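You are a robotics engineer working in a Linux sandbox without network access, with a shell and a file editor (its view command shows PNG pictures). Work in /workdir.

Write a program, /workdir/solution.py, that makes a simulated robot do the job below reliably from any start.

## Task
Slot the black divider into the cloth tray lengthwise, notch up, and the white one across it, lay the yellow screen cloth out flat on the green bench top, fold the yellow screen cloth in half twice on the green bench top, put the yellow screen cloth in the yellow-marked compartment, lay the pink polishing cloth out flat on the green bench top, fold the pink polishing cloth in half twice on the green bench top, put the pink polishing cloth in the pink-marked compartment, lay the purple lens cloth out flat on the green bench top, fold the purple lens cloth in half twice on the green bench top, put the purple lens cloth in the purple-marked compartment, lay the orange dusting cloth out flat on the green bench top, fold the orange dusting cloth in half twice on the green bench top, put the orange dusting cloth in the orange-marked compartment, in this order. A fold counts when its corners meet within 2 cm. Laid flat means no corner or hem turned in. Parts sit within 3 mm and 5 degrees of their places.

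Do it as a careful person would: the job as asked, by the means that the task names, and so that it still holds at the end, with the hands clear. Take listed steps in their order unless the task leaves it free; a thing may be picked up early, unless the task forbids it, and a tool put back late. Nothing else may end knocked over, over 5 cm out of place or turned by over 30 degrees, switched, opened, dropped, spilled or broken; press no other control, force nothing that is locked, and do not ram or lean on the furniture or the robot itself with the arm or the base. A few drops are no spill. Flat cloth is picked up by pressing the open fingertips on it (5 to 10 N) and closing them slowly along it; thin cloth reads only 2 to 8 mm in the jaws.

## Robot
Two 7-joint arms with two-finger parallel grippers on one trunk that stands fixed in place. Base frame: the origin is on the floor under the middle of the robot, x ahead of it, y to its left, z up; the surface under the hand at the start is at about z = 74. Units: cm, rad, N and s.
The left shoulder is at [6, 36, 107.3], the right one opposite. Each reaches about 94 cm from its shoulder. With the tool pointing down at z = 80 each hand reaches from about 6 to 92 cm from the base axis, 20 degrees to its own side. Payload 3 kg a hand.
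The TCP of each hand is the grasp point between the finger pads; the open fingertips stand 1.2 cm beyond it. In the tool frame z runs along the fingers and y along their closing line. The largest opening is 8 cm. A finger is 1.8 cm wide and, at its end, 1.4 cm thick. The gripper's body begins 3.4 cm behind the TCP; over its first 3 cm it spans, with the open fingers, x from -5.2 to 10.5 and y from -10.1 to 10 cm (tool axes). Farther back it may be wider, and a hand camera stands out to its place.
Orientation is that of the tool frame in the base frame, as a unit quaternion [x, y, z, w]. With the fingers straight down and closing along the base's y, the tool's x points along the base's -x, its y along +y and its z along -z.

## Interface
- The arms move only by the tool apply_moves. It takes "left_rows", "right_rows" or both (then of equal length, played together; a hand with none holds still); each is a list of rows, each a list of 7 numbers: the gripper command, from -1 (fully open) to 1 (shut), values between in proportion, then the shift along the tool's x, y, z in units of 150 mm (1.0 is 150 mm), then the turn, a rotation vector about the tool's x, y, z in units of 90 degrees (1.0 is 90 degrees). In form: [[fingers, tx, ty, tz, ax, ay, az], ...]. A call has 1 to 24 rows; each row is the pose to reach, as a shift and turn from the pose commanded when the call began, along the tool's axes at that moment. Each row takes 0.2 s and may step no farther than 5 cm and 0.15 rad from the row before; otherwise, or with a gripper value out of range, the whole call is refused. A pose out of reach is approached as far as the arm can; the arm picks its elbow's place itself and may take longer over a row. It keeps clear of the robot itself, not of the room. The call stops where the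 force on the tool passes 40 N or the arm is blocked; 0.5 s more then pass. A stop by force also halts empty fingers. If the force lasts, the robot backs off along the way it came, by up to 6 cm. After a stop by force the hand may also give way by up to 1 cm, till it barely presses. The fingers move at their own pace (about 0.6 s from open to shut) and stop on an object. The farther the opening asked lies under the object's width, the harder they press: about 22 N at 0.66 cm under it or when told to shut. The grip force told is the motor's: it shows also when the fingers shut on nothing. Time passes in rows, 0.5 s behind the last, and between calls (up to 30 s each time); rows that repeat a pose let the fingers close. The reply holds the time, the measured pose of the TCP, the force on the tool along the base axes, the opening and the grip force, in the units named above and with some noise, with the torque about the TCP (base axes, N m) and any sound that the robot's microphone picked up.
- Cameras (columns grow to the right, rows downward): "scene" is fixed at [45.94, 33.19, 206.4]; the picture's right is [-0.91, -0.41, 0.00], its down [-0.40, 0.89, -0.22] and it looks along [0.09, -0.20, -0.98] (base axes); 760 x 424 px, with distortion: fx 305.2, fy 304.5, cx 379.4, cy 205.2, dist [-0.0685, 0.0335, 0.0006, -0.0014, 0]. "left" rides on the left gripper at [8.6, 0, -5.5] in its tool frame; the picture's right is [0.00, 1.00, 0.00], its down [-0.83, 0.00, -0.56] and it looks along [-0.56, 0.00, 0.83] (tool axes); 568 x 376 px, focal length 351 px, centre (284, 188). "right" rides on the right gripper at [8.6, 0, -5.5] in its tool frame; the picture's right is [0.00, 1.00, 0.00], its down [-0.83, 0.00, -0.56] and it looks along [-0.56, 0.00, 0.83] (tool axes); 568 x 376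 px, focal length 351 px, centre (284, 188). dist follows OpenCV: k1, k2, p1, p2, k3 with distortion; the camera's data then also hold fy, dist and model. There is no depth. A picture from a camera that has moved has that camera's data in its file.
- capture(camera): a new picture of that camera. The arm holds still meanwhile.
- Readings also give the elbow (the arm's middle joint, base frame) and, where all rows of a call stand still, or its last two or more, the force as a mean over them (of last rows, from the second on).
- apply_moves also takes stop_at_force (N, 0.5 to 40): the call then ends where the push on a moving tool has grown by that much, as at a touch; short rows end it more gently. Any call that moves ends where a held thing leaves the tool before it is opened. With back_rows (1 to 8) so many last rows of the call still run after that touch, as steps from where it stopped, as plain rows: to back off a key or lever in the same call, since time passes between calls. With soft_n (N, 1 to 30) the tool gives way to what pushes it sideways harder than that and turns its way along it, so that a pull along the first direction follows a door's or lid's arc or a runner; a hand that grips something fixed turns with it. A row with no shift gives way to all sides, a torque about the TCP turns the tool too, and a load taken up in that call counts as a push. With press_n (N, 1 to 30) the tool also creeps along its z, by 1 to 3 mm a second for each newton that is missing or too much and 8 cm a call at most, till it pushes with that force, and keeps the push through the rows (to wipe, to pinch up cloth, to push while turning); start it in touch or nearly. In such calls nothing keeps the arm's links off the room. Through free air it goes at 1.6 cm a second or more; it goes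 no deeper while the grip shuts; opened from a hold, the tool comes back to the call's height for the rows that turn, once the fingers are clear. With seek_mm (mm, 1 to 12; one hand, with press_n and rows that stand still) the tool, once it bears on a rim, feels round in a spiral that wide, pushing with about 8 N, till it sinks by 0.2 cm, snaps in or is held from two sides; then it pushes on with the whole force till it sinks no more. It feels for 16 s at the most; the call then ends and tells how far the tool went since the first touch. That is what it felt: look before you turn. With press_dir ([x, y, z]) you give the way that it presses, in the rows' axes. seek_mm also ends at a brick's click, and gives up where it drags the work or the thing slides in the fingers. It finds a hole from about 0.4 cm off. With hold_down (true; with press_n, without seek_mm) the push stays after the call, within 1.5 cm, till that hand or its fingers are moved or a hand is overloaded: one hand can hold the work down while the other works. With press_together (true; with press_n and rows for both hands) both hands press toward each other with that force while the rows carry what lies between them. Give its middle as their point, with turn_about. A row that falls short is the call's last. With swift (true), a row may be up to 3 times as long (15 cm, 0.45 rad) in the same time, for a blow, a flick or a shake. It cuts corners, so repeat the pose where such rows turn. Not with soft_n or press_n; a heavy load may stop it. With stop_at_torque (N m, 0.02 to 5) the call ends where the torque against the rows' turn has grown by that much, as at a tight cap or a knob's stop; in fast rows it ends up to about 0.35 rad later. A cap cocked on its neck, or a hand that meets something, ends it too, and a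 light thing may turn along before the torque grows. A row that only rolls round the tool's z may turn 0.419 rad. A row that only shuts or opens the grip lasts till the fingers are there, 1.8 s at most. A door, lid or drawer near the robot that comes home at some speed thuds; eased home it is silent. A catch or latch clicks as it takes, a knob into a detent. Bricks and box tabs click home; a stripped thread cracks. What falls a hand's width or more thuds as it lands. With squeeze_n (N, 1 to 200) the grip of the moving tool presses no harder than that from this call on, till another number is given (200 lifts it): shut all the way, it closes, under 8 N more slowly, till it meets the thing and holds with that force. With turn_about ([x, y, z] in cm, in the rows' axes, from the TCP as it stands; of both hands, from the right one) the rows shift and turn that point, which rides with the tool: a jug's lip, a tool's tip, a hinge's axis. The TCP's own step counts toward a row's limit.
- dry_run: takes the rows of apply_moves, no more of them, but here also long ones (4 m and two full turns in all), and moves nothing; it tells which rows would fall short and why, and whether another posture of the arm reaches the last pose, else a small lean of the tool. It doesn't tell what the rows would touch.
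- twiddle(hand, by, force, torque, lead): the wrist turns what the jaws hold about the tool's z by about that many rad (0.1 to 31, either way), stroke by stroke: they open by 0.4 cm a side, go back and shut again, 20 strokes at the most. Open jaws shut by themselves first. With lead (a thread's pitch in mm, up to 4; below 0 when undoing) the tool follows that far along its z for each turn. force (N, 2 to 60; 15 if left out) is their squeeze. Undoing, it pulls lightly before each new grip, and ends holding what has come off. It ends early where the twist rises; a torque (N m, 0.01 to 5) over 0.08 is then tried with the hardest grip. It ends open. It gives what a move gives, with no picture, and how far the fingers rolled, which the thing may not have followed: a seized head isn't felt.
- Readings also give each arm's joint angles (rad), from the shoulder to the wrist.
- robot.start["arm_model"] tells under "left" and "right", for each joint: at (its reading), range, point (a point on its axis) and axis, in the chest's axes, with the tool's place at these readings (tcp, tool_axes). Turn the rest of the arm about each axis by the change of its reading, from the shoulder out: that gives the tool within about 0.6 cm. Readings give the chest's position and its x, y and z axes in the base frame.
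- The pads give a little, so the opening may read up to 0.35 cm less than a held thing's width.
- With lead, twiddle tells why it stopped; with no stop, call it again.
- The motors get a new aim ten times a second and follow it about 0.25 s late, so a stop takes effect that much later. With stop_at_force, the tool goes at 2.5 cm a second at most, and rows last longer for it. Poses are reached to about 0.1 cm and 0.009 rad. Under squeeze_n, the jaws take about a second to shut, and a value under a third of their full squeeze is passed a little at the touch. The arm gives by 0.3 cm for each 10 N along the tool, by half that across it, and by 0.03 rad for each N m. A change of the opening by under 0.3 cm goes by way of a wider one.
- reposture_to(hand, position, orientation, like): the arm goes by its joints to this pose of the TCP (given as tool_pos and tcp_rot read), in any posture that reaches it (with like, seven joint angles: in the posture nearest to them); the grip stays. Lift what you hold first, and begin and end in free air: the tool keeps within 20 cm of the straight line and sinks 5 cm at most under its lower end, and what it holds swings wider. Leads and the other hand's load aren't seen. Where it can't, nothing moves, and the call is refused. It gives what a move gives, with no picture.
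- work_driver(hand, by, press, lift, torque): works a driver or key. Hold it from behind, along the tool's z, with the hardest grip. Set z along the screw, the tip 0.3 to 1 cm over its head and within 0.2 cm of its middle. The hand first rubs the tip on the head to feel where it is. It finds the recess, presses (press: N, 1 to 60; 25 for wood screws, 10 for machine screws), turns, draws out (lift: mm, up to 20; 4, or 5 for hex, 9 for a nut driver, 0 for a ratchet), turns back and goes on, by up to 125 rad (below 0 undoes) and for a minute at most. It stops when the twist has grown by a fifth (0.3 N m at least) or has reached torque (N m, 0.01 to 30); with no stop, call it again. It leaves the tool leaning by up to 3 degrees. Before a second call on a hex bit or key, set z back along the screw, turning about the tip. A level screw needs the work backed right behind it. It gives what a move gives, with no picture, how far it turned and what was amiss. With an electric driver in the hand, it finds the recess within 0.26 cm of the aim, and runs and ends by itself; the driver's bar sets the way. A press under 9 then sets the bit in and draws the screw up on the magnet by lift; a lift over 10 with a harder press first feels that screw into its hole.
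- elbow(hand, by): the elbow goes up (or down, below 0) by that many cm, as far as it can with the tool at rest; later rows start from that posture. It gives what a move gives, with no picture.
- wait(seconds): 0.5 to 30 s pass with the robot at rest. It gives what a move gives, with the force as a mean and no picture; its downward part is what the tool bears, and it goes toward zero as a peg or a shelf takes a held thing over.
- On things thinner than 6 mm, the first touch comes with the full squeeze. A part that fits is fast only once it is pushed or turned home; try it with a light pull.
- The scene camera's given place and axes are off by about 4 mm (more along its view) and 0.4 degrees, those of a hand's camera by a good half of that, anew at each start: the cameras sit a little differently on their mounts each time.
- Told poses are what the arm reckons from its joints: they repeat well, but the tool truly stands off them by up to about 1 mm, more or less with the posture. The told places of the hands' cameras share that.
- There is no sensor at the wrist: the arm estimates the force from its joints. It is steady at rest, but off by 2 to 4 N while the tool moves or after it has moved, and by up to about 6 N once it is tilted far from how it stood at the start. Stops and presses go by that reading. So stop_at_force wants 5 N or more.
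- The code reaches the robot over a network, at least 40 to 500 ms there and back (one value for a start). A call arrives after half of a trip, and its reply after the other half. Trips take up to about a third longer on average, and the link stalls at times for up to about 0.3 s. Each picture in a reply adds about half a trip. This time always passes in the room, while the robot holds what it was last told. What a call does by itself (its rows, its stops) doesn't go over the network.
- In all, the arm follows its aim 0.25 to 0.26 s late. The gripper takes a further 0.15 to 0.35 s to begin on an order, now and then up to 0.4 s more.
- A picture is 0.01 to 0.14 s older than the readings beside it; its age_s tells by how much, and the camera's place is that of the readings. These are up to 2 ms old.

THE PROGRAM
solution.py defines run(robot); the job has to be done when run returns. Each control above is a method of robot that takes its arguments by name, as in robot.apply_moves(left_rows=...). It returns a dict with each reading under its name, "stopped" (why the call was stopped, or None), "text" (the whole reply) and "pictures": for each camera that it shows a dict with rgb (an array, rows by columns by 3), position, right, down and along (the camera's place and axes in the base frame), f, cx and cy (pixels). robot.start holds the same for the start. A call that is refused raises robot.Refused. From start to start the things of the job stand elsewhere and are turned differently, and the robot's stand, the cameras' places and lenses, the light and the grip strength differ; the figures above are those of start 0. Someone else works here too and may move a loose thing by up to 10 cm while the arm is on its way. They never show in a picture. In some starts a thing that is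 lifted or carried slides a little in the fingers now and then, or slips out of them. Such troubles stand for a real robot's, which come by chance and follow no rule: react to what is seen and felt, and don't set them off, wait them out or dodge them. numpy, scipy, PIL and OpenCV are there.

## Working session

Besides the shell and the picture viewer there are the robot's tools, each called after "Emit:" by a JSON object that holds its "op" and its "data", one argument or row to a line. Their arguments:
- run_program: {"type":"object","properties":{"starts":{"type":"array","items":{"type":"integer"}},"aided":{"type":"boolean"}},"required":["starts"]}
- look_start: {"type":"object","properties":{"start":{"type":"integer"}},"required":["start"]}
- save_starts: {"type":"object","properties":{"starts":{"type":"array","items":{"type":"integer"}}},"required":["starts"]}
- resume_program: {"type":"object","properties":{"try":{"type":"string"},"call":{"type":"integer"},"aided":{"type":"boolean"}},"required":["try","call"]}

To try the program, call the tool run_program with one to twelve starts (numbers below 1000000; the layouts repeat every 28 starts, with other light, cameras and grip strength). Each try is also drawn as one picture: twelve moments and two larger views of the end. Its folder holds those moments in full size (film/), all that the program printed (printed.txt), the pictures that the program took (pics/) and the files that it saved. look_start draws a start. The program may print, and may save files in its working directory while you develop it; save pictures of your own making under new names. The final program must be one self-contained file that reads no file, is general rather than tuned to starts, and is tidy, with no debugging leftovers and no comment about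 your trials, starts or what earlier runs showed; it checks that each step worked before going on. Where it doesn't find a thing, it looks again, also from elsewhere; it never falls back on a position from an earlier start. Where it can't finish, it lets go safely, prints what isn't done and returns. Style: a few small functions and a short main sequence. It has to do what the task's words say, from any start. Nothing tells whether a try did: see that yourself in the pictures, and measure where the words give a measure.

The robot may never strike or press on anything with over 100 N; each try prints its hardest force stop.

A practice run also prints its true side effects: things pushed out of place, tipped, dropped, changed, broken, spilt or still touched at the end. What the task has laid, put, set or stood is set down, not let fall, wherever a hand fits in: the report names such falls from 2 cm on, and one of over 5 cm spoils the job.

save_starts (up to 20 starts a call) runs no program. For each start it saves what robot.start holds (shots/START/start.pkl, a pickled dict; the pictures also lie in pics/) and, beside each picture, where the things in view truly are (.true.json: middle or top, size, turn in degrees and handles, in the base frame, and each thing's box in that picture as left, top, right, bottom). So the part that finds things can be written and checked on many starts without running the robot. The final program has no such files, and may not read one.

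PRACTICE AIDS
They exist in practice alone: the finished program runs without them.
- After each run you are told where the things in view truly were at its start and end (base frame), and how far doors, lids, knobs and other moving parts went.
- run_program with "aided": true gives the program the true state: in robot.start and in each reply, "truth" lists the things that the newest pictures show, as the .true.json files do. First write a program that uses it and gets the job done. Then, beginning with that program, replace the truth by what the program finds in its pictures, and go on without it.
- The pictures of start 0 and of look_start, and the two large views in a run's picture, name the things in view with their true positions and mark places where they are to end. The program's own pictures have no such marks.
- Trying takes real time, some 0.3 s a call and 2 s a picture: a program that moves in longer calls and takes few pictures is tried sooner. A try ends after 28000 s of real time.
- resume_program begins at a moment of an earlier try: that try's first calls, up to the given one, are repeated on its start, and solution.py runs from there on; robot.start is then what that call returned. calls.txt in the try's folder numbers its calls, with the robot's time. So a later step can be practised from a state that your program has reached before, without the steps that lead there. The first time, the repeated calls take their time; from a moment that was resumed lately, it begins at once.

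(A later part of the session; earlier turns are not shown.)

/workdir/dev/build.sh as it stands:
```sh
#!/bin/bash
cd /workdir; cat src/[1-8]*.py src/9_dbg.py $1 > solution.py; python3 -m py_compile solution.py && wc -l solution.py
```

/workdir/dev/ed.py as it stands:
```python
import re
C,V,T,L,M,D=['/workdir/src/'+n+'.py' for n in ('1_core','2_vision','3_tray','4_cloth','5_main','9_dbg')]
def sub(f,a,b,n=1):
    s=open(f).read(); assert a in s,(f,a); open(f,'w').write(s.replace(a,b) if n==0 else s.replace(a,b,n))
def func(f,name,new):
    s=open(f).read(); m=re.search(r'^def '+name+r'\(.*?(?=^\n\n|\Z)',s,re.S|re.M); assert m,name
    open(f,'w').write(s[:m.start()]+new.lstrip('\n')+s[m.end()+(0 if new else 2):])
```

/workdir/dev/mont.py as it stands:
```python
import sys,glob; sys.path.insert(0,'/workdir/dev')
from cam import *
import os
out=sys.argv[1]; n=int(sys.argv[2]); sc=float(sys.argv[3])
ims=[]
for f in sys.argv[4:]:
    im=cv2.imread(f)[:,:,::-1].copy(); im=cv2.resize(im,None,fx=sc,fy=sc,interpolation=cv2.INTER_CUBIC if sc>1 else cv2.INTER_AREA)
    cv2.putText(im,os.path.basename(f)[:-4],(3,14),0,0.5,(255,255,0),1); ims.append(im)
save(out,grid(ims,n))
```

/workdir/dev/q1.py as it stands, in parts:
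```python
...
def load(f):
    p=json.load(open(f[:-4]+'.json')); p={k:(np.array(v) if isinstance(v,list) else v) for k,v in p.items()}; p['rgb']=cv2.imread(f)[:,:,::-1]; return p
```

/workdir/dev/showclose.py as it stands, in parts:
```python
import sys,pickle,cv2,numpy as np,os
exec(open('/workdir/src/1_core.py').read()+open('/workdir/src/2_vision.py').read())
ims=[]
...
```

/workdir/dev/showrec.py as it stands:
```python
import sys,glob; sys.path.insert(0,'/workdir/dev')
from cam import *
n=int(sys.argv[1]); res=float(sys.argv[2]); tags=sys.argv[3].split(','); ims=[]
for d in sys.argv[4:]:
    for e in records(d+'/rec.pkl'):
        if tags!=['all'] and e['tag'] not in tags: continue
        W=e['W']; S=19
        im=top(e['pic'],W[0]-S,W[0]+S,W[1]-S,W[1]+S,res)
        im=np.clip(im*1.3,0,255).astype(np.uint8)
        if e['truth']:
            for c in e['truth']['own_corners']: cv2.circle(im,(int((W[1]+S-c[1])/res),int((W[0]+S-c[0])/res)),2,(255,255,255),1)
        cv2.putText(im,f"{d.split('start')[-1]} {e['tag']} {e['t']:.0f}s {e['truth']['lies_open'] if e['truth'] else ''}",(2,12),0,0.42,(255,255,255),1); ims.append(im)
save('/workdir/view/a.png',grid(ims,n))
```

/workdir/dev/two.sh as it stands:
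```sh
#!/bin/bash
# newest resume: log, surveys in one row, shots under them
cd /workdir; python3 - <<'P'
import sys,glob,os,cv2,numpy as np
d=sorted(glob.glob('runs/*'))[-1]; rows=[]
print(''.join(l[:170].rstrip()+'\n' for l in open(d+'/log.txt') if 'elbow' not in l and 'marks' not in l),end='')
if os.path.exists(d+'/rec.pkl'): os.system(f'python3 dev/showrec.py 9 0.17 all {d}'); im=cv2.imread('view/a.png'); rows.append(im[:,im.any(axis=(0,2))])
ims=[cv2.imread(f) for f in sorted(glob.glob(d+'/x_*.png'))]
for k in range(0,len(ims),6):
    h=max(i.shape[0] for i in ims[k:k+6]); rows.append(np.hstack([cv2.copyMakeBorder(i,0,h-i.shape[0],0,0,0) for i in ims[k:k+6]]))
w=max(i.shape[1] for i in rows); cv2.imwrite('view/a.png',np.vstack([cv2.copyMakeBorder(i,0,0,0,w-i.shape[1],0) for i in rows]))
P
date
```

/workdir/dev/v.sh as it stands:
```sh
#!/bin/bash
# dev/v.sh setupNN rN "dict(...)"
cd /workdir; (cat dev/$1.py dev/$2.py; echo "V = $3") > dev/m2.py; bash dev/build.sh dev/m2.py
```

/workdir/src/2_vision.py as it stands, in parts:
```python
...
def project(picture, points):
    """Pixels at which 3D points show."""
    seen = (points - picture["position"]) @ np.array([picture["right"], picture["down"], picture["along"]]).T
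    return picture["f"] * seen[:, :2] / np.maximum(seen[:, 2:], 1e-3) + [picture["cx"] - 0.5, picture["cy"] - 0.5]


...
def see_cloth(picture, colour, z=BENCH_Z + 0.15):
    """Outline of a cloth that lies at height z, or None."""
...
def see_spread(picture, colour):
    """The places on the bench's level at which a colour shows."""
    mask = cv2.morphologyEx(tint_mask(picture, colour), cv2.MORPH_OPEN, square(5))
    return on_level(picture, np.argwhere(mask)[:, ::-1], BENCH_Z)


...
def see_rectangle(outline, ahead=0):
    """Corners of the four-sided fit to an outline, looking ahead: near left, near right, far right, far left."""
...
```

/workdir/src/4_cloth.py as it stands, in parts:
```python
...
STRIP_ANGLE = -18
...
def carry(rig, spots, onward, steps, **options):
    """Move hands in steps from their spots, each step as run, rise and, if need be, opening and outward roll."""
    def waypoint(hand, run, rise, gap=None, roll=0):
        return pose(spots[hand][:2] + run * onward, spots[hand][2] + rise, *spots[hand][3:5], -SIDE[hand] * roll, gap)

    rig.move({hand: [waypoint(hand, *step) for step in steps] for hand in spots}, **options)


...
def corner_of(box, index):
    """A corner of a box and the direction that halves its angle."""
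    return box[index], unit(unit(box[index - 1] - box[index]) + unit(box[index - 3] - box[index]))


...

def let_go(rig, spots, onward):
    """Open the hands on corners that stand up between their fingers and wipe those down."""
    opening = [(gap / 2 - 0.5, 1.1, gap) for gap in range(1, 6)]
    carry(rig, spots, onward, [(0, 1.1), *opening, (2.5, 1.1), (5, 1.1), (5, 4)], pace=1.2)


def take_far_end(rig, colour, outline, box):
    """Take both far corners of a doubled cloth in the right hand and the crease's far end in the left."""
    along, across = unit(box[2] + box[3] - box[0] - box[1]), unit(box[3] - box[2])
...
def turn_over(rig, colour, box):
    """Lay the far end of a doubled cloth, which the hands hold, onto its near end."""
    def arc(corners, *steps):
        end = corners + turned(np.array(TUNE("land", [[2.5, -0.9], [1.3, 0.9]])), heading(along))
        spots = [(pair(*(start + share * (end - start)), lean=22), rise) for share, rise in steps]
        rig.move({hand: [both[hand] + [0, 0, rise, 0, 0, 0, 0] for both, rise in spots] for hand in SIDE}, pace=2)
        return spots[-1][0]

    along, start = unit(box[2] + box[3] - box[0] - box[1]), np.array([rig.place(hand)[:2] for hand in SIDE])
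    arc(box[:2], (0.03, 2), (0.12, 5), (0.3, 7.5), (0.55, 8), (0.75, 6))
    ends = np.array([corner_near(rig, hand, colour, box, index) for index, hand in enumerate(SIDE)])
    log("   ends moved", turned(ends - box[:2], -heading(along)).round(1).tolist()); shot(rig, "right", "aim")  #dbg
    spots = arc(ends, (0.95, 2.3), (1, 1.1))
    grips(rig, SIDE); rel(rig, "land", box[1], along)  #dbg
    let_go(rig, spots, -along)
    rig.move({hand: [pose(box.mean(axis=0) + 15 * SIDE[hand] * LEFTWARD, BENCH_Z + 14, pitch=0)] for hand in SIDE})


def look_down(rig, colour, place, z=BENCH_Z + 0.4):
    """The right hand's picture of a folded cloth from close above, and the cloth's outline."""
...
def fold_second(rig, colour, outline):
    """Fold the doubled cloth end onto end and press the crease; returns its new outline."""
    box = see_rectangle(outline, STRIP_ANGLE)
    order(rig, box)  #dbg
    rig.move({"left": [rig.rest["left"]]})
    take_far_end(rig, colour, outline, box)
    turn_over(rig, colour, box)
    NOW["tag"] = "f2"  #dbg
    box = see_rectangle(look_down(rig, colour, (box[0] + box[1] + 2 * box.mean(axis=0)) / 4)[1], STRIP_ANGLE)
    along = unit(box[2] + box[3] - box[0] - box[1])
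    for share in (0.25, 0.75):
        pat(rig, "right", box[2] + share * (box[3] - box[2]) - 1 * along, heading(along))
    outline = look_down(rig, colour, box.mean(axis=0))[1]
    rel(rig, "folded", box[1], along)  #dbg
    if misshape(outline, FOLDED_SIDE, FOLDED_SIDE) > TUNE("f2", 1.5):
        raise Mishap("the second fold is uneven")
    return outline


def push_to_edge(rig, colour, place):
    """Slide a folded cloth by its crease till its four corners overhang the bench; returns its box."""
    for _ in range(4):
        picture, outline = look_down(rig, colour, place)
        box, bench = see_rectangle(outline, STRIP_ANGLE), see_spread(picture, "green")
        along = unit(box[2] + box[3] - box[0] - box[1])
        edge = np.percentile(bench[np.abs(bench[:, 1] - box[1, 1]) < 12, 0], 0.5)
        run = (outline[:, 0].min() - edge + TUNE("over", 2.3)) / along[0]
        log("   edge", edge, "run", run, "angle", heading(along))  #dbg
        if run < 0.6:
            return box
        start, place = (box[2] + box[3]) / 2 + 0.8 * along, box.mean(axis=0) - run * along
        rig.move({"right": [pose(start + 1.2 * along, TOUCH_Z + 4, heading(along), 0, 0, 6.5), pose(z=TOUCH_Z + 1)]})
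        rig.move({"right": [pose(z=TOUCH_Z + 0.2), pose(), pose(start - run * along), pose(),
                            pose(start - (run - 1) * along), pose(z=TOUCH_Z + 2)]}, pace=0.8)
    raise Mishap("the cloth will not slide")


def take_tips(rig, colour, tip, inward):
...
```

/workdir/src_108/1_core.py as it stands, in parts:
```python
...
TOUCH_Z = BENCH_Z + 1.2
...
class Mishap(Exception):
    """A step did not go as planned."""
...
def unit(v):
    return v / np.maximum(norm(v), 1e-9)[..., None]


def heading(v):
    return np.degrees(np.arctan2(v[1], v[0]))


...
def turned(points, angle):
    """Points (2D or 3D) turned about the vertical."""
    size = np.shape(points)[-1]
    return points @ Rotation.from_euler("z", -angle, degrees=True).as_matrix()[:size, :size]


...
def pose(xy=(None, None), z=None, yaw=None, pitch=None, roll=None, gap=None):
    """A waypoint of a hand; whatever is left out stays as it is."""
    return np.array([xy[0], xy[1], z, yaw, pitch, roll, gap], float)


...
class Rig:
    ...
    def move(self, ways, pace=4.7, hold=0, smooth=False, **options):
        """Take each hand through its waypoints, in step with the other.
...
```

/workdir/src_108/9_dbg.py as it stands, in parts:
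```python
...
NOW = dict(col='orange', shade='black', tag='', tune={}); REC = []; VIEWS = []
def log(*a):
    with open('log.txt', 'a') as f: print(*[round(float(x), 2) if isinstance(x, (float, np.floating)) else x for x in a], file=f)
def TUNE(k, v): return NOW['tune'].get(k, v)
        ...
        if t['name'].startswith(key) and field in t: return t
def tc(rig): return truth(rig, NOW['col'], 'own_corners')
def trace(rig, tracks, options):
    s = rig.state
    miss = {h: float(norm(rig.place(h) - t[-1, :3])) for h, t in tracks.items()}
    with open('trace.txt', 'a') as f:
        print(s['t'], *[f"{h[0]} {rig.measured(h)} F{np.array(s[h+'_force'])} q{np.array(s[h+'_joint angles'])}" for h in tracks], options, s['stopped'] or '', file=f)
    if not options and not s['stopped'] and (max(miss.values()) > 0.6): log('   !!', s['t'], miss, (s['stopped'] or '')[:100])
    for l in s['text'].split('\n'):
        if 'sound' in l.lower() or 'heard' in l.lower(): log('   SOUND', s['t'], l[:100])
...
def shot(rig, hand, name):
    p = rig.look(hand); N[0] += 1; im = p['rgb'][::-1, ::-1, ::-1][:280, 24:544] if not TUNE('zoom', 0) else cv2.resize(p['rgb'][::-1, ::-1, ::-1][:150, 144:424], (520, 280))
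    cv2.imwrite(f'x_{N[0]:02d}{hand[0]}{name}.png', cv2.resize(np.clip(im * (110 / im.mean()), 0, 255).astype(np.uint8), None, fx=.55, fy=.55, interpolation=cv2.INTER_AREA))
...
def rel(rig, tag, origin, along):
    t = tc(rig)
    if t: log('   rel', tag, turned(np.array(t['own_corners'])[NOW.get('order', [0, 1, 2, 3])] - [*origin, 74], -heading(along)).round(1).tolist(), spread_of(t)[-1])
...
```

```bash
cd /workdir && for s in 132 135 136 138 139 140; do echo == $s; sed -n '/rel strip/,$p' runs/110_start$s/log.txt | grep -v -E "elbow|marks|survey|grips" | cut -c1-130; done; python3 dev/showrec.py 12 0.2 f2 runs/110_start{132,136,138,139,140}
```

```text
== 132
   rel strip [[0.2, -0.0, 0.4], [0.1, -0.0, 0.6], [-24.9, 0.0, 0.9], [-25.0, 0.4, 0.8]] 25.2
   scoop 569.9 {'right': (74.03, 0.25)}
   beyond -0.17
   rel scooped [[-4.6, 0.3, 1.6], [-4.7, 0.3, 2.2], [-24.9, 0.0, 1.0], [-25.0, 0.4, 0.8]] 20.4
   pinch 582.3 0 [75.46] [(0.6, 0.21)]
   ends moved [[0.4, -0.0], [0.1, -0.0]]
   rel land [[1.3, 0.7, 1.4], [1.3, 0.6, 1.9], [0.1, 0.1, 0.2], [0.1, 0.4, 0.1]] 2.2
   rel folded [[1.5, 1.4, 0.8], [0.4, 0.7, 0.1], [2.9, -0.5, 0.3], [3.0, -0.2, 0.1]] 2.8
  shape [11.64 13.75 13.29 12.26] blunt 0.77 ragged 0.63
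   edge 23.0 run 11.35 angle -17.09
   edge 23.02 run 5.78 angle -10.67
   edge 23.05 run 4.92 angle -6.87
   edge 23.07 run 3.09 angle -2.66
MISHAP 692.1 ('yellow',) the cloth will not slide
== 135
   rel strip [[0.2, -0.0, 0.1], [-0.1, -0.1, 0.4], [-25.2, 0.1, 0.9], [-25.1, 0.3, 0.1]] 25.4
   scoop 558.3 {'right': (74.11, 0.19)}
   beyond -3.46
   rel missed [[-3.6, 0.3, 0.5], [-4.7, 0.6, 3.6], [-25.2, 0.1, 0.9], [-25.1, 0.3, 0.2]] 21.6
   rel strip [[-0.3, 0.2, 0.6], [1.2, 0.3, 1.4], [-23.5, -2.1, 0.3], [-25.0, 0.3, 0.2]] 26.1
   scoop 578.0 {'right': (74.2, 0.22)}
   beyond -4.33
   rel missed [[-0.8, 0.2, 0.7], [-4.6, 0.5, 0.5], [-23.5, -2.1, 0.4], [-25.0, 0.3, 0.2]] 24.2
   rel strip [[-0.1, 0.2, 0.4], [-1.5, 0.6, 0.3], [-23.5, -2.3, 0.4], [-25.0, 0.3, 0.2]] 24.9
   scoop 597.2 {'right': (74.13, 0.24)}
   beyond -3.64
   rel missed [[-2.8, 0.6, 1.0], [-4.6, 0.8, 1.1], [-23.4, -2.4, 0.4], [-25.0, 0.3, 0.2]] 22.2
MISHAP 603.1 ('yellow',) the cloth is not in the fingers
== 136
   rel strip [[-0.7, 0.0, 0.1], [-0.1, -0.0, 0.2], [-25.0, -0.2, 0.4], [-25.9, 0.1, 0.1]] 25.8
   scoop 392.7 {'right': (74.07, 0.25)}
   beyond -0.23
   rel scooped [[-4.5, 0.4, 2.2], [-4.6, 0.2, 2.8], [-25.0, -0.2, 0.4], [-25.9, 0.1, 0.1]] 21.5
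   pinch 404.4 0 [75.44] [(2.5, 0.29)]
   ends moved [[-0.0, 0.0], [0.5, -0.0]]
   rel land [[1.6, 0.7, 2.1], [1.5, 0.2, 2.5], [1.3, -0.3, 0.3], [0.6, -0.2, 0.1]] 2.6
   rel folded [[2.2, 0.1, 0.8], [0.3, 0.7, 0.6], [3.2, -0.5, 0.2], [2.4, -0.3, 0.1]] 3.2
  shape [11.83 14.86 13.17 12.43] blunt 0.98 ragged 0.79
   edge 23.2 run 11.68 angle -15.94
   edge 23.22 run 1.12 angle -14.72
   edge 23.21 run 1.04 angle -14.13
   edge 23.21 run 0.96 angle -14.53
MISHAP 499.8 ('yellow',) the cloth will not slide
== 138
   rel strip [[-0.1, 0.3, 0.1], [-0.2, 0.0, 0.3], [-25.3, -0.1, 0.4], [-25.5, 0.1, 0.1]] 25.4
   scoop 470.9 {'right': (74.09, 0.24)}
   beyond -0.28
   rel scooped [[-4.5, 0.6, 2.0], [-4.5, 0.3, 2.3], [-25.3, -0.1, 0.4], [-25.5, 0.1, 0.1]] 21.1
   pinch 481.6 0 [75.51] [(2.1, 0.24)]
   ends moved [[-0.1, 0.0], [0.1, -0.1]]
   rel land [[1.5, 0.8, 2.0], [1.4, 0.4, 2.3], [0.4, -0.1, 0.8], [0.0, -0.0, 0.1]] 2.6
   rel folded [[1.2, 0.2, 1.0], [-0.0, 0.2, 0.7], [0.7, -0.3, 0.2], [0.4, -0.2, 0.1]] 1.2
  shape [12.13 12.85 12.61 12.04] blunt 0.35 ragged 0.24
   edge 23.31 run 13.25 angle -17.68
   edge 23.14 run 4.85 angle -17.93
   edge 23.17 run 4.46 angle -12.67
   edge 23.18 run 4.21 angle -6.97
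MISHAP 581.1 ('yellow',) the cloth will not slide
== 139
   rel strip [[0.1, 0.4, 0.1], [0.1, 0.3, 0.3], [-25.2, 0.4, 0.2], [-25.2, 0.8, 0.1]] 25.3
   scoop 490.3 {'right': (74.02, 0.25)}
   beyond -0.33
   rel scooped [[-4.5, 0.8, 1.7], [-4.6, 0.5, 2.4], [-25.2, 0.5, 0.3], [-25.2, 0.8, 0.1]] 20.8
   pinch 502.9 0 [75.48] [(2.6, 0.24)]
   ends moved [[0.2, 0.1], [0.6, -0.0]]
   rel land [[2.1, 1.3, 1.9], [1.9, 0.8, 2.5], [0.8, 0.7, 1.0], [0.4, 0.9, 0.2]] 2.8
   rel folded [[1.3, 0.8, 0.7], [0.3, 0.6, 0.6], [0.6, 0.6, 0.2], [0.5, 0.9, 0.1]] 1.0
  shape [13.   12.98 12.89 12.49] blunt 0.47 ragged 0.33
   !! 565.5 {'right': 4.698766332966165, 'left': 0.06949115143324794} 
   edge 22.99 run 13.46 angle -19.21
   edge 23.09 run 6.13 angle -24.62
   edge 23.15 run 2.24 angle -25.33
   edge 23.14 run 1.86 angle -25.68
MISHAP 614.6 ('yellow',) the cloth will not slide
== 140
   rel strip [[0.1, 0.6, 0.1], [-0.5, -0.0, 0.2], [-25.6, -0.0, 0.2], [-25.2, 0.3, 0.1]] 25.7
   scoop 398.7 {'right': (74.09, 0.22)}
   beyond -0.23
   rel scooped [[-4.5, 1.0, 1.8], [-4.5, 0.3, 2.6], [-25.5, -0.1, 0.2], [-25.2, 0.3, 0.1]] 21.1
   pinch 411.1 0 [75.5] [(3.8, 0.24)]
   ends moved [[1.1, -0.0], [1.3, -0.0]]
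   rel land [[2.6, 1.3, 1.8], [2.5, 0.3, 2.2], [1.0, 0.5, 0.6], [0.9, 0.7, 0.1]] 2.6
   rel folded [[1.6, 0.4, 0.7], [0.0, 0.4, 0.3], [1.5, -0.1, 0.2], [1.3, 0.3, 0.1]] 1.6
  shape [12.65 13.55 12.73 12.32] blunt 0.58 ragged 0.41
   edge 23.16 run 13.55 angle -18.01
   edge 23.1 run 6.31 angle -20.68
   edge 23.14 run 2.66 angle -21.27
   edge 23.18 run 0.84 angle -22.32
MISHAP 513.9 ('yellow',) the cloth will not slide
```

View /workdir/view/a.png

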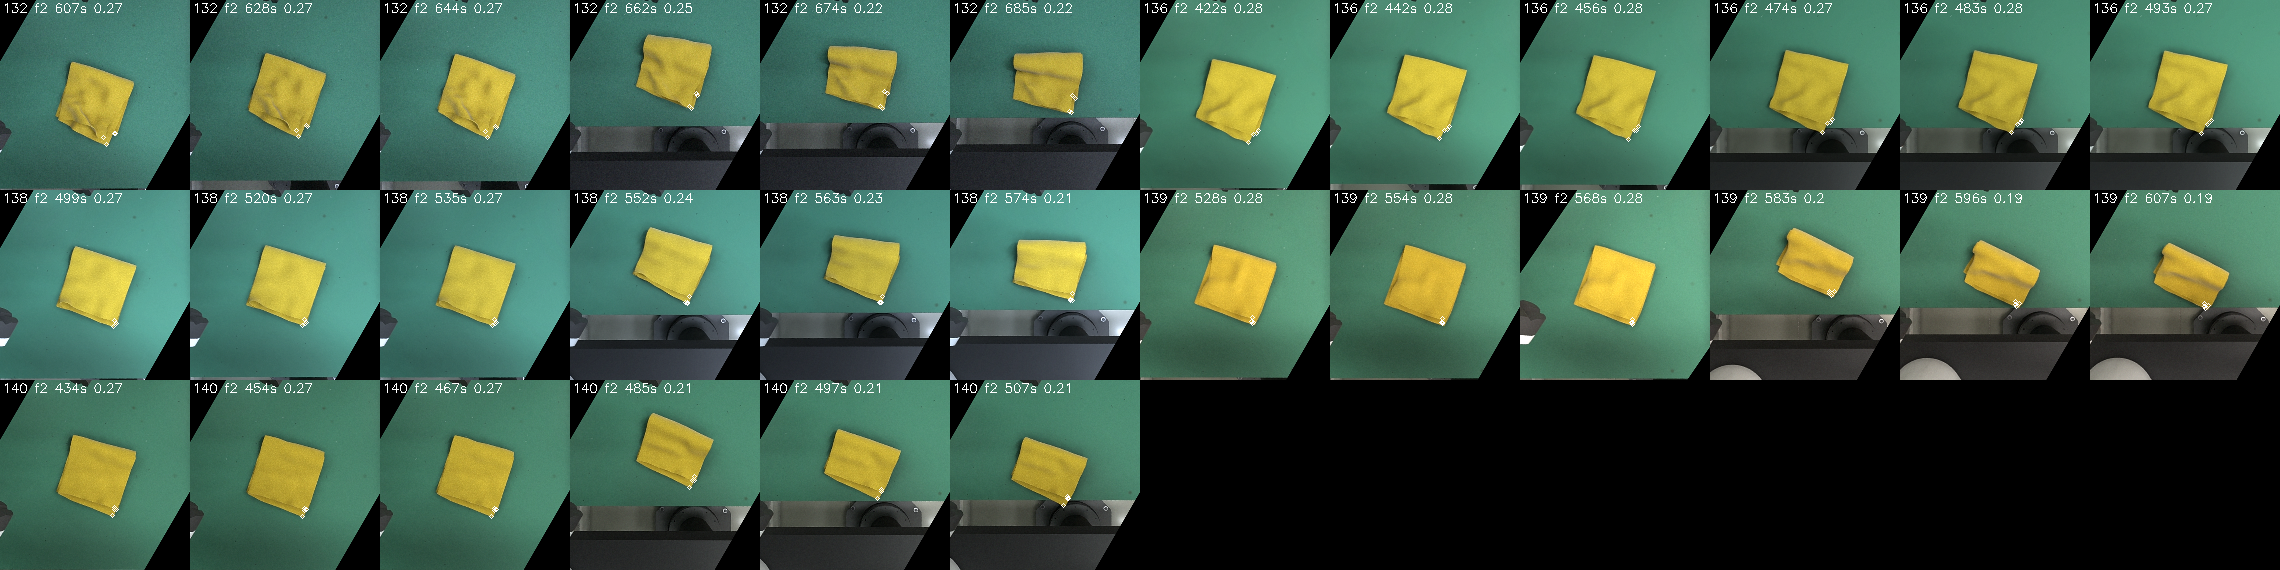

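```bash
cd /workdir && python3 dev/mont.py view/a.png 6 1 runs/110_start{132,136,138,139,140}/x_*.png runs/110_start135/x_*.png; grep -n "" runs/110_start132/trace.txt | awk -F'[: ]' '$2>583 && $2<608' | sed -E 's/ +/ /g; s/q\[[^]]*\]//g' | cut -c1-220; python3 - <<'P'
import pickle,glob
s=pickle.load(open(glob.glob('shots/*/start.pkl')[0],'rb'))
print([j['range'] for j in s['arm_model']['left']['joints']] if 'joints' in s['arm_model']['left'] else s['arm_model']['left'])
P
ls runs/110_start139/film
```

```text
153:586.2 l [ 44.24 12.15 81.17 -112.3 22.17 -0.29 0.21] F[-1.2 -0.1 -2.3]  r [40.28 2.14 81.21 67.89 22.01 0.06 0.25] F[ 1. 1.8 -1.6]  {} 
154:589.1 l [ 39.93 13.72 76.4 -116.11 21.9 -0.2 0.21] F[-0.2 -0.4 -0.1]  r [35.11 3.98 76.35 64.13 21.85 -0.08 0.25] F[0.9 1.1 0.5]  {} 
155:598.0 l [ 35.18 15.15 79.1 -115.88 22.01 -0.05 5.02] F[-0.9 0.7 -2.6]  r [30.37 5.35 79.22 64.03 22.15 0.43 4.96] F[0. 1.7 0.4]  {} 
156:600.6 l [ 47.34 20.72 88.02 -115.89 0.22 0.13 5.02] F[-1.4 -0.4 -1.8]  r [47.26 -9.43 88.05 64.01 0.11 -0.47 4.96] F[0.4 0.5 0.5]  {} 
157:607.1 r [ 42.77 9.46 100.34 59.91 -30.16 0.13 7.94] F[-0.2 0.9 1. ]  l [ 57.92 32.86 106.06 -60. 0.03 0.41 8. ] F[ 0.6 -0.3 -2.1]  {} 
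{'at': [0.37577, 0.04451, 0.09058, 2.26282, -0.00506, 0.83619, 0.46845], 'range': [[-2.86234, 2.86234], [-1.72788, 1.72788], [-2.86234, 2.86234], [0.10472, 3.03687], [-2.86234, 2.86234], [-0.57596, 3.12414], [-3.64774, 2.07694]], 'point': [[6.0, 36.0, 0.0], [6.0, 36.0, 0.0], [7.31, 35.48, 31.57], [14.67, 31.78, 31.2], [45.0, 16.42, 11.53], [45.0, 16.42, 11.53], [52.83, 12.45, 0.81]], 'axis': [[0.0, 0.0, -1.0], [0.367, 0.9302, 0.0], [-0.0414, 0.0163, -0.999], [0.4496, 0.8932, -0.004], [-0.6607, 0.3355, 0.6715], [0.4526, 0.8917, -0.0002], [0.0016, -0.0005, 1.0]], 'slides': [False, False, False, False, False, False, False], 'tcp': [52.81, 12.45, -9.19], 'tool_axes': [[-1.0, 0.0013, 0.0016], [0.0013, 1.0, 0.0005], [-0.0016, 0.0005, -1.0]]}
00_0s.png
01_24s.png
02_52s.png
03_87s.png
04_115s.png
05_150s.png
06_200s.png
07_255s.png
08_323s.png
09_402s.png
10_533s.png
11_624s.png
```

View /workdir/view/a.png

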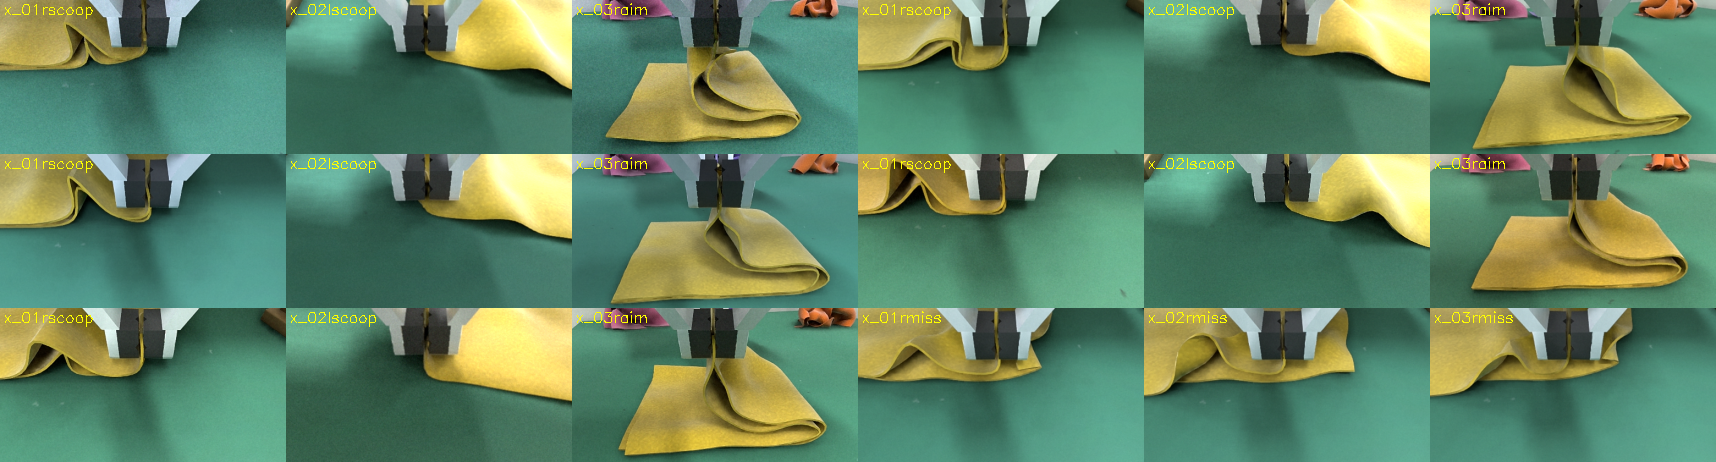

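```bash
cd /workdir && python3 - <<'P'
import re
for s in (132,136,138,139,140):
    L=open(f'runs/110_start{s}/trace.txt').read().split('\n')
    k=[i for i,l in enumerate(L) if re.search(r' 2[12]\.\d+ +-?[01]\.\d* +(4\.9\d*|5\.\d*) *\]',l)]
    print(s)
    for l in L[k[-1]-2:k[-1]+2]: print('  ',re.sub(r' +',' ',re.sub(r'F\[[^]]*\]','',l))[:230])
P
grep -n " 589\| 598" runs/110_start132/calls.txt | cut -c1-600
```

```text
132
   586.2 l [ 44.24 12.15 81.17 -112.3 22.17 -0.29 0.21] q[-0.26 0.36 0.72 2.54 0.46 0.34 -1.97] r [40.28 2.14 81.21 67.89 22.01 0.06 0.25] q[ 0.37 0.43 0.45 2.53 0.18 -0.14 -0.62] {} 
   589.1 l [ 39.93 13.72 76.4 -116.11 21.9 -0.2 0.21] q[-0.24 0.47 0.7 2.63 0.47 0.18 -2.09] r [35.11 3.98 76.35 64.13 21.85 -0.08 0.25] q[ 0.63 0.56 0.34 2.54 0.3 -0.32 -0.54] {} 
   598.0 l [ 35.18 15.15 79.1 -115.88 22.01 -0.05 5.02] q[-0.5 0.36 0.99 2.8 0.56 0.16 -2.12] r [30.37 5.35 79.22 64.03 22.15 0.43 4.96] q[ 0.74 0.45 0.36 2.61 0.4 -0.31 -0.48] {} 
   600.6 l [ 47.34 20.72 88.02 -115.89 0.22 0.13 5.02] q[-0.32 0.06 0.66 2.6 -0.07 0.5 -1.62] r [47.26 -9.43 88.05 64.01 0.11 -0.47 4.96] q[ 0.69 0.16 -0.11 2.44 0.02 0.54 -0.56] {} 
136
   407.9 l [ 44.58 11.97 81.14 -113.16 22.11 -0.22 0.29] q[-0.05 0.33 0.54 2.51 0.61 0.39 -2.09] r [40.33 2.07 81.12 66.75 22.15 -0.1 0.25] q[ 0.39 0.43 0.44 2.54 0.21 -0.15 -0.62] {} 
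   409.8 l [ 39.66 13.59 76.4 -114.47 21.39 0.22 0.34] q[-0.07 0.43 0.6 2.62 0.77 0.2 -2.28] r [35.29 3.88 76.56 66.11 21.82 -0.31 0.25] q[ 0.6 0.56 0.36 2.54 0.29 -0.31 -0.57] {} 
   413.2 l [ 34.95 15.01 79.06 -113.68 22. -0.05 5.03] q[-0.26 0.28 0.83 2.77 0.93 0.22 -2.35] r [30.62 5.13 79.1 65.38 22.08 0.49 4.98] q[ 0.7 0.46 0.38 2.61 0.38 -0.3 -0.51] {} 
   415.8 l [ 47.81 20.44 87.97 -114.34 0.19 -0.12 5.03] q[-0.08 0.07 0.43 2.58 -0.05 0.51 -1.61] r [47.77 -9.4 88.01 65.92 -0. 0. 4.98] q[ 0.62 0.17 -0.06 2.42 0.02 0.56 -0.59] {} 
138
   485.1 l [ 44.62 12.57 81.15 -111.98 21.62 -0.12 0.22] q[ 0.06 0.3 0.43 2.52 0.7 0.4 -2.14] r [40.58 2.44 81.13 68.02 22.03 -0.12 0.24] q[ 0.38 0.44 0.44 2.52 0.2 -0.14 -0.63] {} 
   486.9 l [ 39.66 14.12 76.37 -113.01 22.58 -0.15 0.22] q[ 0.01 0.41 0.52 2.6 0.93 0.25 -2.39] r [35.35 4.09 76.61 67.07 22.23 -0.07 0.27] q[ 0.57 0.56 0.38 2.53 0.27 -0.31 -0.58] {} 
   490.3 l [ 34.87 15.66 79.17 -113.1 21.82 -0.04 5.02] q[-0.08 0.23 0.67 2.76 1.07 0.27 -2.45] r [30.68 5.45 79.04 66.8 21.88 0.5 5.02] q[ 0.69 0.46 0.38 2.6 0.36 -0.29 -0.53] {} 
   492.9 l [ 47.89 20.84 87.97 -113. 0.16 0.03 5.02] q[ 0.04 0.06 0.3 2.58 -0.03 0.5 -1.61] r [47.69 -9.01 88. 66.74 -0.13 -0.19 5.02] q[ 0.63 0.18 -0.06 2.41 0.01 0.56 -0.59] {} 
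139
   507.9 l [ 44.06 21.54 81.11 -111.83 21.94 -0.09 0.22] q[-0.67 0.34 0.89 2.65 0.33 0.36 -2.06] r [40.06 11.56 81.18 68.32 22.16 0.01 0.25] q[ 0.7 0.52 0.23 2.31 0.07 -0.04 -0.38] {} 
   511.3 l [ 39.43 23.27 76.42 -111.98 22.14 0.23 0.24] q[-0.65 0.46 0.81 2.76 0.29 0.16 -2.12] r [35.33 13.25 76.62 67.84 22.39 -0.19 0.29] q[ 0.89 0.63 0.15 2.3 0.11 -0.17 -0.3 ] {} 
   519.5 l [ 34.62 24.91 79.12 -112.39 22.21 -0.17 5.05] q[-0.99 0.33 1.16 2.92 0.41 0.2 -2.21] r [30.49 14.61 78.9 67.69 21.51 0.43 5.03] q[ 1.04 0.54 0.1 2.36 0.18 -0.13 -0.24] {} 
   521.6 l [ 47.37 30.13 87.99 -112.02 -0.16 -0.03 5.05] q[-1.04 -0.03 1.2 2.67 0.04 0.48 -1.84] r [47.24 -0.02 88.07 67.83 -0. 0. 5.03] q[ 0.73 0.29 -0.02 2.23 0.01 0.62 -0.47] {} 
140
   414.8 l [ 44.54 12.31 80.96 -110.67 22.12 -0.87 0.24] q[-0.26 0.38 0.71 2.54 0.45 0.34 -1.94] r [40.91 2.16 81.24 69.16 22.13 0.01 0.22] q[ 0.34 0.44 0.47 2.52 0.17 -0.13 -0.65] {} 
   417.2 l [ 40.98 13.46 76.39 -113.27 21.61 0.55 0.24] q[-0.24 0.49 0.7 2.62 0.48 0.15 -2.05] r [36.53 3.37 76.31 67.08 22.07 -0.1 0.22] q[ 0.54 0.57 0.38 2.53 0.25 -0.3 -0.6 ] {} 
   425.3 l [ 36. 14.9 79.07 -112.61 22.3 -0.03 5. ] q[-0.5 0.38 0.99 2.79 0.56 0.14 -2.07] r [31.83 4.55 79.1 66.9 21.97 -0. 5.02] q[ 0.65 0.46 0.39 2.61 0.34 -0.29 -0.54] {} 
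   427.8 l [ 48.04 20.69 88.06 -113. -0.1 0.06 5. ] q[-0.27 0.07 0.61 2.58 -0.09 0.5 -1.56] r [47.96 -9.06 87.99 67.16 -0.1 0.06 5.02] q[ 0.59 0.18 -0.02 2.4 0. 0.56 -0.6 ] {} 
226:226 589.1 s apply_moves
227:227 598.0 s apply_moves
```

View /workdir/runs/110_start139/film/10_533s.png

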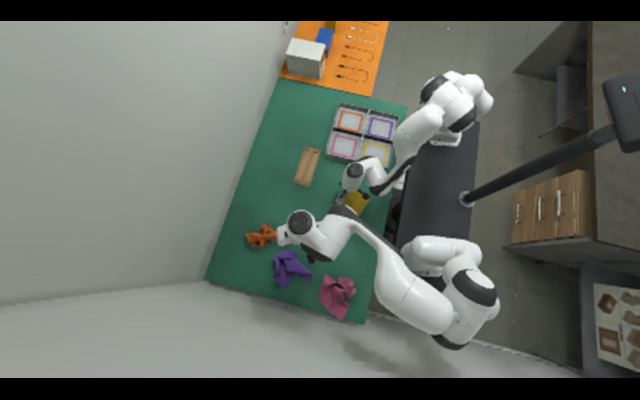

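```bash
cd /workdir && cat > dev/ovl.py <<'E'
import sys,pickle,glob
exec(open('src/1_core.py').read()+open('src/2_vision.py').read())
def recs(d):
    f=open(d+'/rec.pkl','rb')
    while True:
        try: r=pickle.load(f)
        except EOFError: return
        r['pic']['rgb']=cv2.imdecode(r['pic']['rgb'],1); yield r
ims=[]
for d in sys.argv[1:]:
    R=list(recs(d))
    for a,b in zip(R,R[1:]):
        if a['tag']=='f1' and b['tag']=='f2':
            o=see_cloth(a['pic'],a['col']); box=see_rectangle(o,-18); al=unit(box[2]+box[3]-box[0]-box[1]); res=.06
            g=np.mgrid[16:-3:-res,16:-3:-res]; P=box[1]+turned(g.reshape(2,-1).T,heading(al))
            px=project(b['pic'],np.column_stack([P,[74.4]*len(P)])).reshape(*g.shape[1:],2).astype('f4')
            im=cv2.remap(b['pic']['rgb'],px,None,cv2.INTER_CUBIC)[...,::-1].copy()
            for p in turned(o-box[1],-heading(al))[::4]: cv2.circle(im,(int((16-p[1])/res),int((16-p[0])/res)),1,(0,0,255),-1)
            if b['truth']:
              for p in turned(np.array(b['truth']['own_corners'])[:,:2]-box[1],-heading(al)): cv2.circle(im,(int((16-p[1])/res),int((16-p[0])/res)),2,(255,255,255),-1)
            cv2.putText(im,d.split('start')[1],(3,14),0,.5,(255,255,255)); ims.append(im)
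while len(ims)>6 and len(ims)%6: ims.append(ims[0]*0)
cv2.imwrite('view/a.png',np.vstack([np.hstack(ims[k:k+6]) for k in range(0,len(ims),6)]))
E
python3 dev/ovl.py runs/110_start{132,136,138,139,140}
```

```text
(no output)
```

View /workdir/view/a.png

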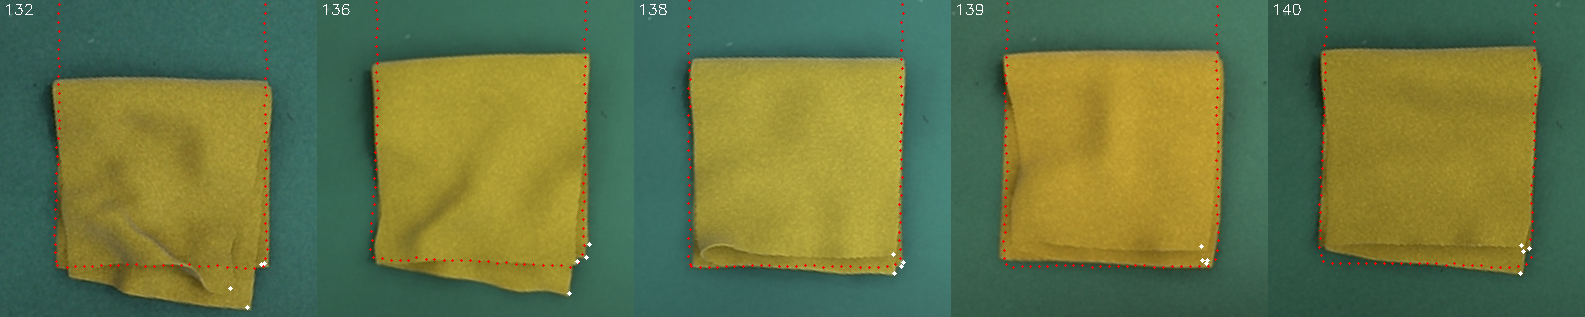

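```bash
cd /workdir && cat > /tmp/e.py <<'E'
exec(open('dev/ed.py').read())
func(L,'let_go','''def let_go(rig, spots, onward):
    """Open the hands on corners that stand up between their fingers and tip those over, without dragging them."""
    carry(rig, spots, onward, [(0, 1.1), (0, 1.1, 1.2)], pace=1.2, hold=1)
    carry(rig, spots, onward, [(0, 1.1, 2), (0.4, 1.3, 3), (0.9, TUNE("wipe", 1.6), 4)], hold=1)
    rel(rig, "opened", *NOW.get("ref", (spots["right"][:2], -onward))); shot(rig, "right", "open")  #dbg
    carry(rig, spots, onward, [(run, TUNE("wipe", 1.6)) for run in (1.4, 3.4)] + [(3.8, 1), (3.8, 1), (3.8, 1.6), (3.8, 4)], pace=0.6)
    rel(rig, "wiped", *NOW.get("ref", (spots["right"][:2], -onward))); shot(rig, "right", "wiped")  #dbg
''')
sub(L,'''rel(rig, "land", box[1], along)  #dbg''','''rel(rig, "land", box[1], along); NOW["ref"] = box[1], along; shot(rig, "right", "land")  #dbg''')
sub(L,'''rel(rig, "folded", box[1], along)''','''rel(rig, "folded", *NOW.pop("ref"))''')
func(L,'push_to_edge','''def push_to_edge(rig, colour, place):
    """Slide a folded cloth by its creases till its four corners overhang the bench; returns its box."""
    for _ in range(4):
        picture, outline = look_down(rig, colour, place)
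        box, bench = see_rectangle(outline, STRIP_ANGLE), see_spread(picture, "green")
        apex, onward = corner_of(box, 3)
        edge = np.percentile(bench[np.abs(bench[:, 1] - box[1, 1]) < 12, 0], 0.5)
        run = (edge - TUNE("over", 2.6) - outline[:, 0].min()) / onward[0]
        log("   edge", edge, "run", run, "angle", heading(onward))  #dbg
        if run < 1:
            return box
        start, place = apex + 2.5 * onward, box.mean(axis=0) + run * onward
        rig.move({"right": [pose(start - 1.5 * onward, TOUCH_Z + 4, heading(-onward), 0, 0, 7), pose(z=TOUCH_Z + 1)]})
        rig.move({"right": [pose(z=TOUCH_Z + 0.15), pose(), pose(start + run * onward), pose()]}, pace=0.8)
        shot(rig, "right", "push")  #dbg
        rig.move({"right": [pose(start + (run - 1.5) * onward), pose(z=TOUCH_Z + 3)]}, pace=0.8)
    raise Mishap("the cloth will not slide")
''')
E
python3 /tmp/e.py;  bash dev/v.sh setup32 r16 "dict(f1=2,f2=3,to='orange')"
```

```text
1356 solution.py
```

Emit:
{"op": "resume_program", "data": {
  "try": "046_start32",
  "call": 134,
  "aided": true
}}

```text
start 32: the program ran to its end; ended at 467 s after 73 calls; force stops 0; side effects: none; picture: runs/111_start32/film.png
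truly, at the start (base frame, cm): black divider middle [68.6, 5.7, 76.5], turned -80.0 degrees; white divider middle [73.8, 6.6, 76.5], turned -80.0 degrees; yellow screen cloth middle [35.2, 27.4, 75.7], its own corners [[38.9, 26.5, 74.1], [34.3, 35.1, 74.1], [31.3, 21.8, 74.6], [36.6, 16.1, 74.2]], 22% lying open; green bench top top [63.0, 2.5, 74.0], turned 90.0 degrees; yellow-marked compartment top [36.3, -22.8, 74.4], turned -90.0 degrees; pink polishing cloth middle [37.8, 51.6, 75.8], its own corners [[39.9, 44.9, 74.1], [32.3, 53.0, 74.1], [33.4, 63.5, 74.1], [42.4, 48.2, 74.2]], 38% lying open; pink-marked compartment top [53.7, -22.8, 74.4], turned -90.0 degrees; purple lens cloth middle [59.2, 52.7, 75.5], its own corners [[61.9, 57.5, 74.1], [56.0, 63.1, 74.1], [49.4, 58.6, 75.8], [58.7, 49.1, 74.1]], 38% lying open; purple-marked compartment top [36.3, -39.2, 74.4], turned -90.0 degrees; orange dusting cloth middle [64.5, 19.1, 77.4], its own corners [[62.5, 12.9, 74.9], [57.1, 19.4, 74.1], [61.9, 18.4, 78.7], [74.6, 16.9, 77.0]], 23% lying open; orange-marked compartment top [53.7, -39.2, 74.4], turned -90.0 degrees; divider stand middle [71.2, 6.1, 75.0], turned -80.0 degrees; cloth tray middle [45.0, -31.0, 76.0], turned -90.0 degrees
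truly, at the end (base frame, cm): black divider middle [68.6, 5.7, 76.5], turned -80.0 degrees; white divider middle [73.7, 6.6, 76.5], turned -80.0 degrees; yellow screen cloth middle [31.3, 2.9, 74.8], its own corners [[22.4, -0.9, 74.4], [24.1, -2.8, 74.3], [26.2, 2.5, 74.1], [24.5, 0.9, 74.1]], 29% lying open; green bench top top [63.0, 2.5, 74.0], turned 90.0 degrees; yellow-marked compartment top [36.3, -22.8, 74.4], turned -90.0 degrees; pink polishing cloth middle [37.8, 51.6, 75.8], its own corners [[39.9, 44.9, 74.1], [32.3, 53.0, 74.1], [33.4, 63.5, 74.1], [42.4, 48.2, 74.2]], 38% lying open; pink-marked compartment top [53.7, -22.8, 74.4], turned -90.0 degrees; purple lens cloth middle [59.2, 52.7, 75.5], its own corners [[61.9, 57.5, 74.1], [56.0, 63.1, 74.1], [49.4, 58.6, 75.8], [58.7, 49.1, 74.1]], 38% lying open; purple-marked compartment top [36.3, -39.2, 74.4], turned -90.0 degrees; orange dusting cloth middle [84.3, 33.4, 76.1], its own corners [[79.6, 31.6, 74.1], [77.7, 32.6, 74.1], [78.4, 37.2, 74.2], [85.6, 31.7, 74.1]], 25% lying open; orange-marked compartment top [53.7, -39.2, 74.4], turned -90.0 degrees; divider stand middle [71.2, 6.2, 75.0], turned -80.0 degrees; cloth tray middle [45.0, -31.0, 76.0], turned -90.0 degrees
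```

```bash
cd /workdir && bash dev/two.sh
```

```text
   rel strip [[-0.6, -0.1, 0.1], [-0.2, -0.1, 0.4], [-25.3, 0.0, 0.9], [-25.8, 0.6, 0.1]] 25.7
   scoop 356.8 {'right': (73.98, 0.26)}
   grips 0.26 27.9 [ 0.7 -0.1  0.2]
   beyond -0.37
   grips 0.26 27.9 [ 0.7 -0.1  0.2]
   rel scooped [[-4.5, 0.2, 2.2], [-4.6, 0.1, 2.8], [-25.3, 0.2, 0.9], [-25.8, 0.6, 0.1]] 21.4
   pinch 367.1 0 [75.49] [(5.1, 0.23)]
   grips 0.23 21.0 [-10.8  -1.    0.5] 0.26 27.7 [ 0.6 -0.1  0.3]
   ends moved [[0.5, -0.0], [1.0, -0.1]]
   grips 0.23 20.3 [-10.4   0.1   4.5] 0.26 28.2 [ 0.6 -0.1  0.4]
   rel land [[2.4, 0.4, 2.0], [2.3, 0.1, 2.5], [1.0, 0.3, 0.6], [0.6, 0.7, 0.1]] 3.0
   rel opened [[2.0, -0.9, 1.0], [0.1, 0.4, 2.2], [0.8, 0.5, 0.3], [0.6, 0.7, 0.1]] 2.6
   rel wiped [[1.7, -0.8, 0.6], [-0.5, 0.5, 1.0], [0.7, 0.4, 0.3], [0.6, 0.7, 0.1]] 2.6
 survey yellow f2 t 391.4 area 164 (0.28, 76.1) [0.4 1.4 1.5 1.6 2.  2.6]
 survey yellow f2 t 408.1 area 165 (0.28, 76.0) [0.4 1.4 1.4 1.6 2.  2.6]
   rel folded [[1.6, -0.9, 0.7], [-0.5, 0.5, 0.9], [0.7, 0.4, 0.3], [0.6, 0.7, 0.1]] 2.6
  shape [12.86 13.5  12.77 12.47] blunt 0.86 ragged 0.79
 survey yellow f2 t 423.2 area 165 (0.28, 76.0) [0.4 1.4 1.4 1.6 2.  2.6]
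   edge 23.21 run 14.78 angle -151.06
 survey yellow f2 t 441.7 area 181 (0.3, 76.2) [2.3 2.6 2.7 3.7 5.  5.6]
   edge 23.19 run 2.66 angle -152.15
 survey yellow f2 t 450.9 area 180 (0.3, 76.5) [2.3 2.5 2.8 3.7 5.  5.6]
   edge 23.15 run 2.74 angle -153.06
 survey yellow f2 t 460.3 area 178 (0.3, 76.5) [2.3 2.6 2.9 3.7 5.2 5.7]
   edge 23.21 run 2.27 angle -150.59
rig, site, colour, outline)
    ~~~~^^^^^^^^^^^^^^^^^^^^^^^^^^^^
  File "solution.py", line 1176, in stow
    box = push_to_edge(rig, colour, middle_of(outline))
  File "solution.py", line 1137, in push_to_edge
    raise Mishap("the cloth will not slide")
<run_path>.Mishap: the cloth will not slide

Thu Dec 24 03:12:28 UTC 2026
```

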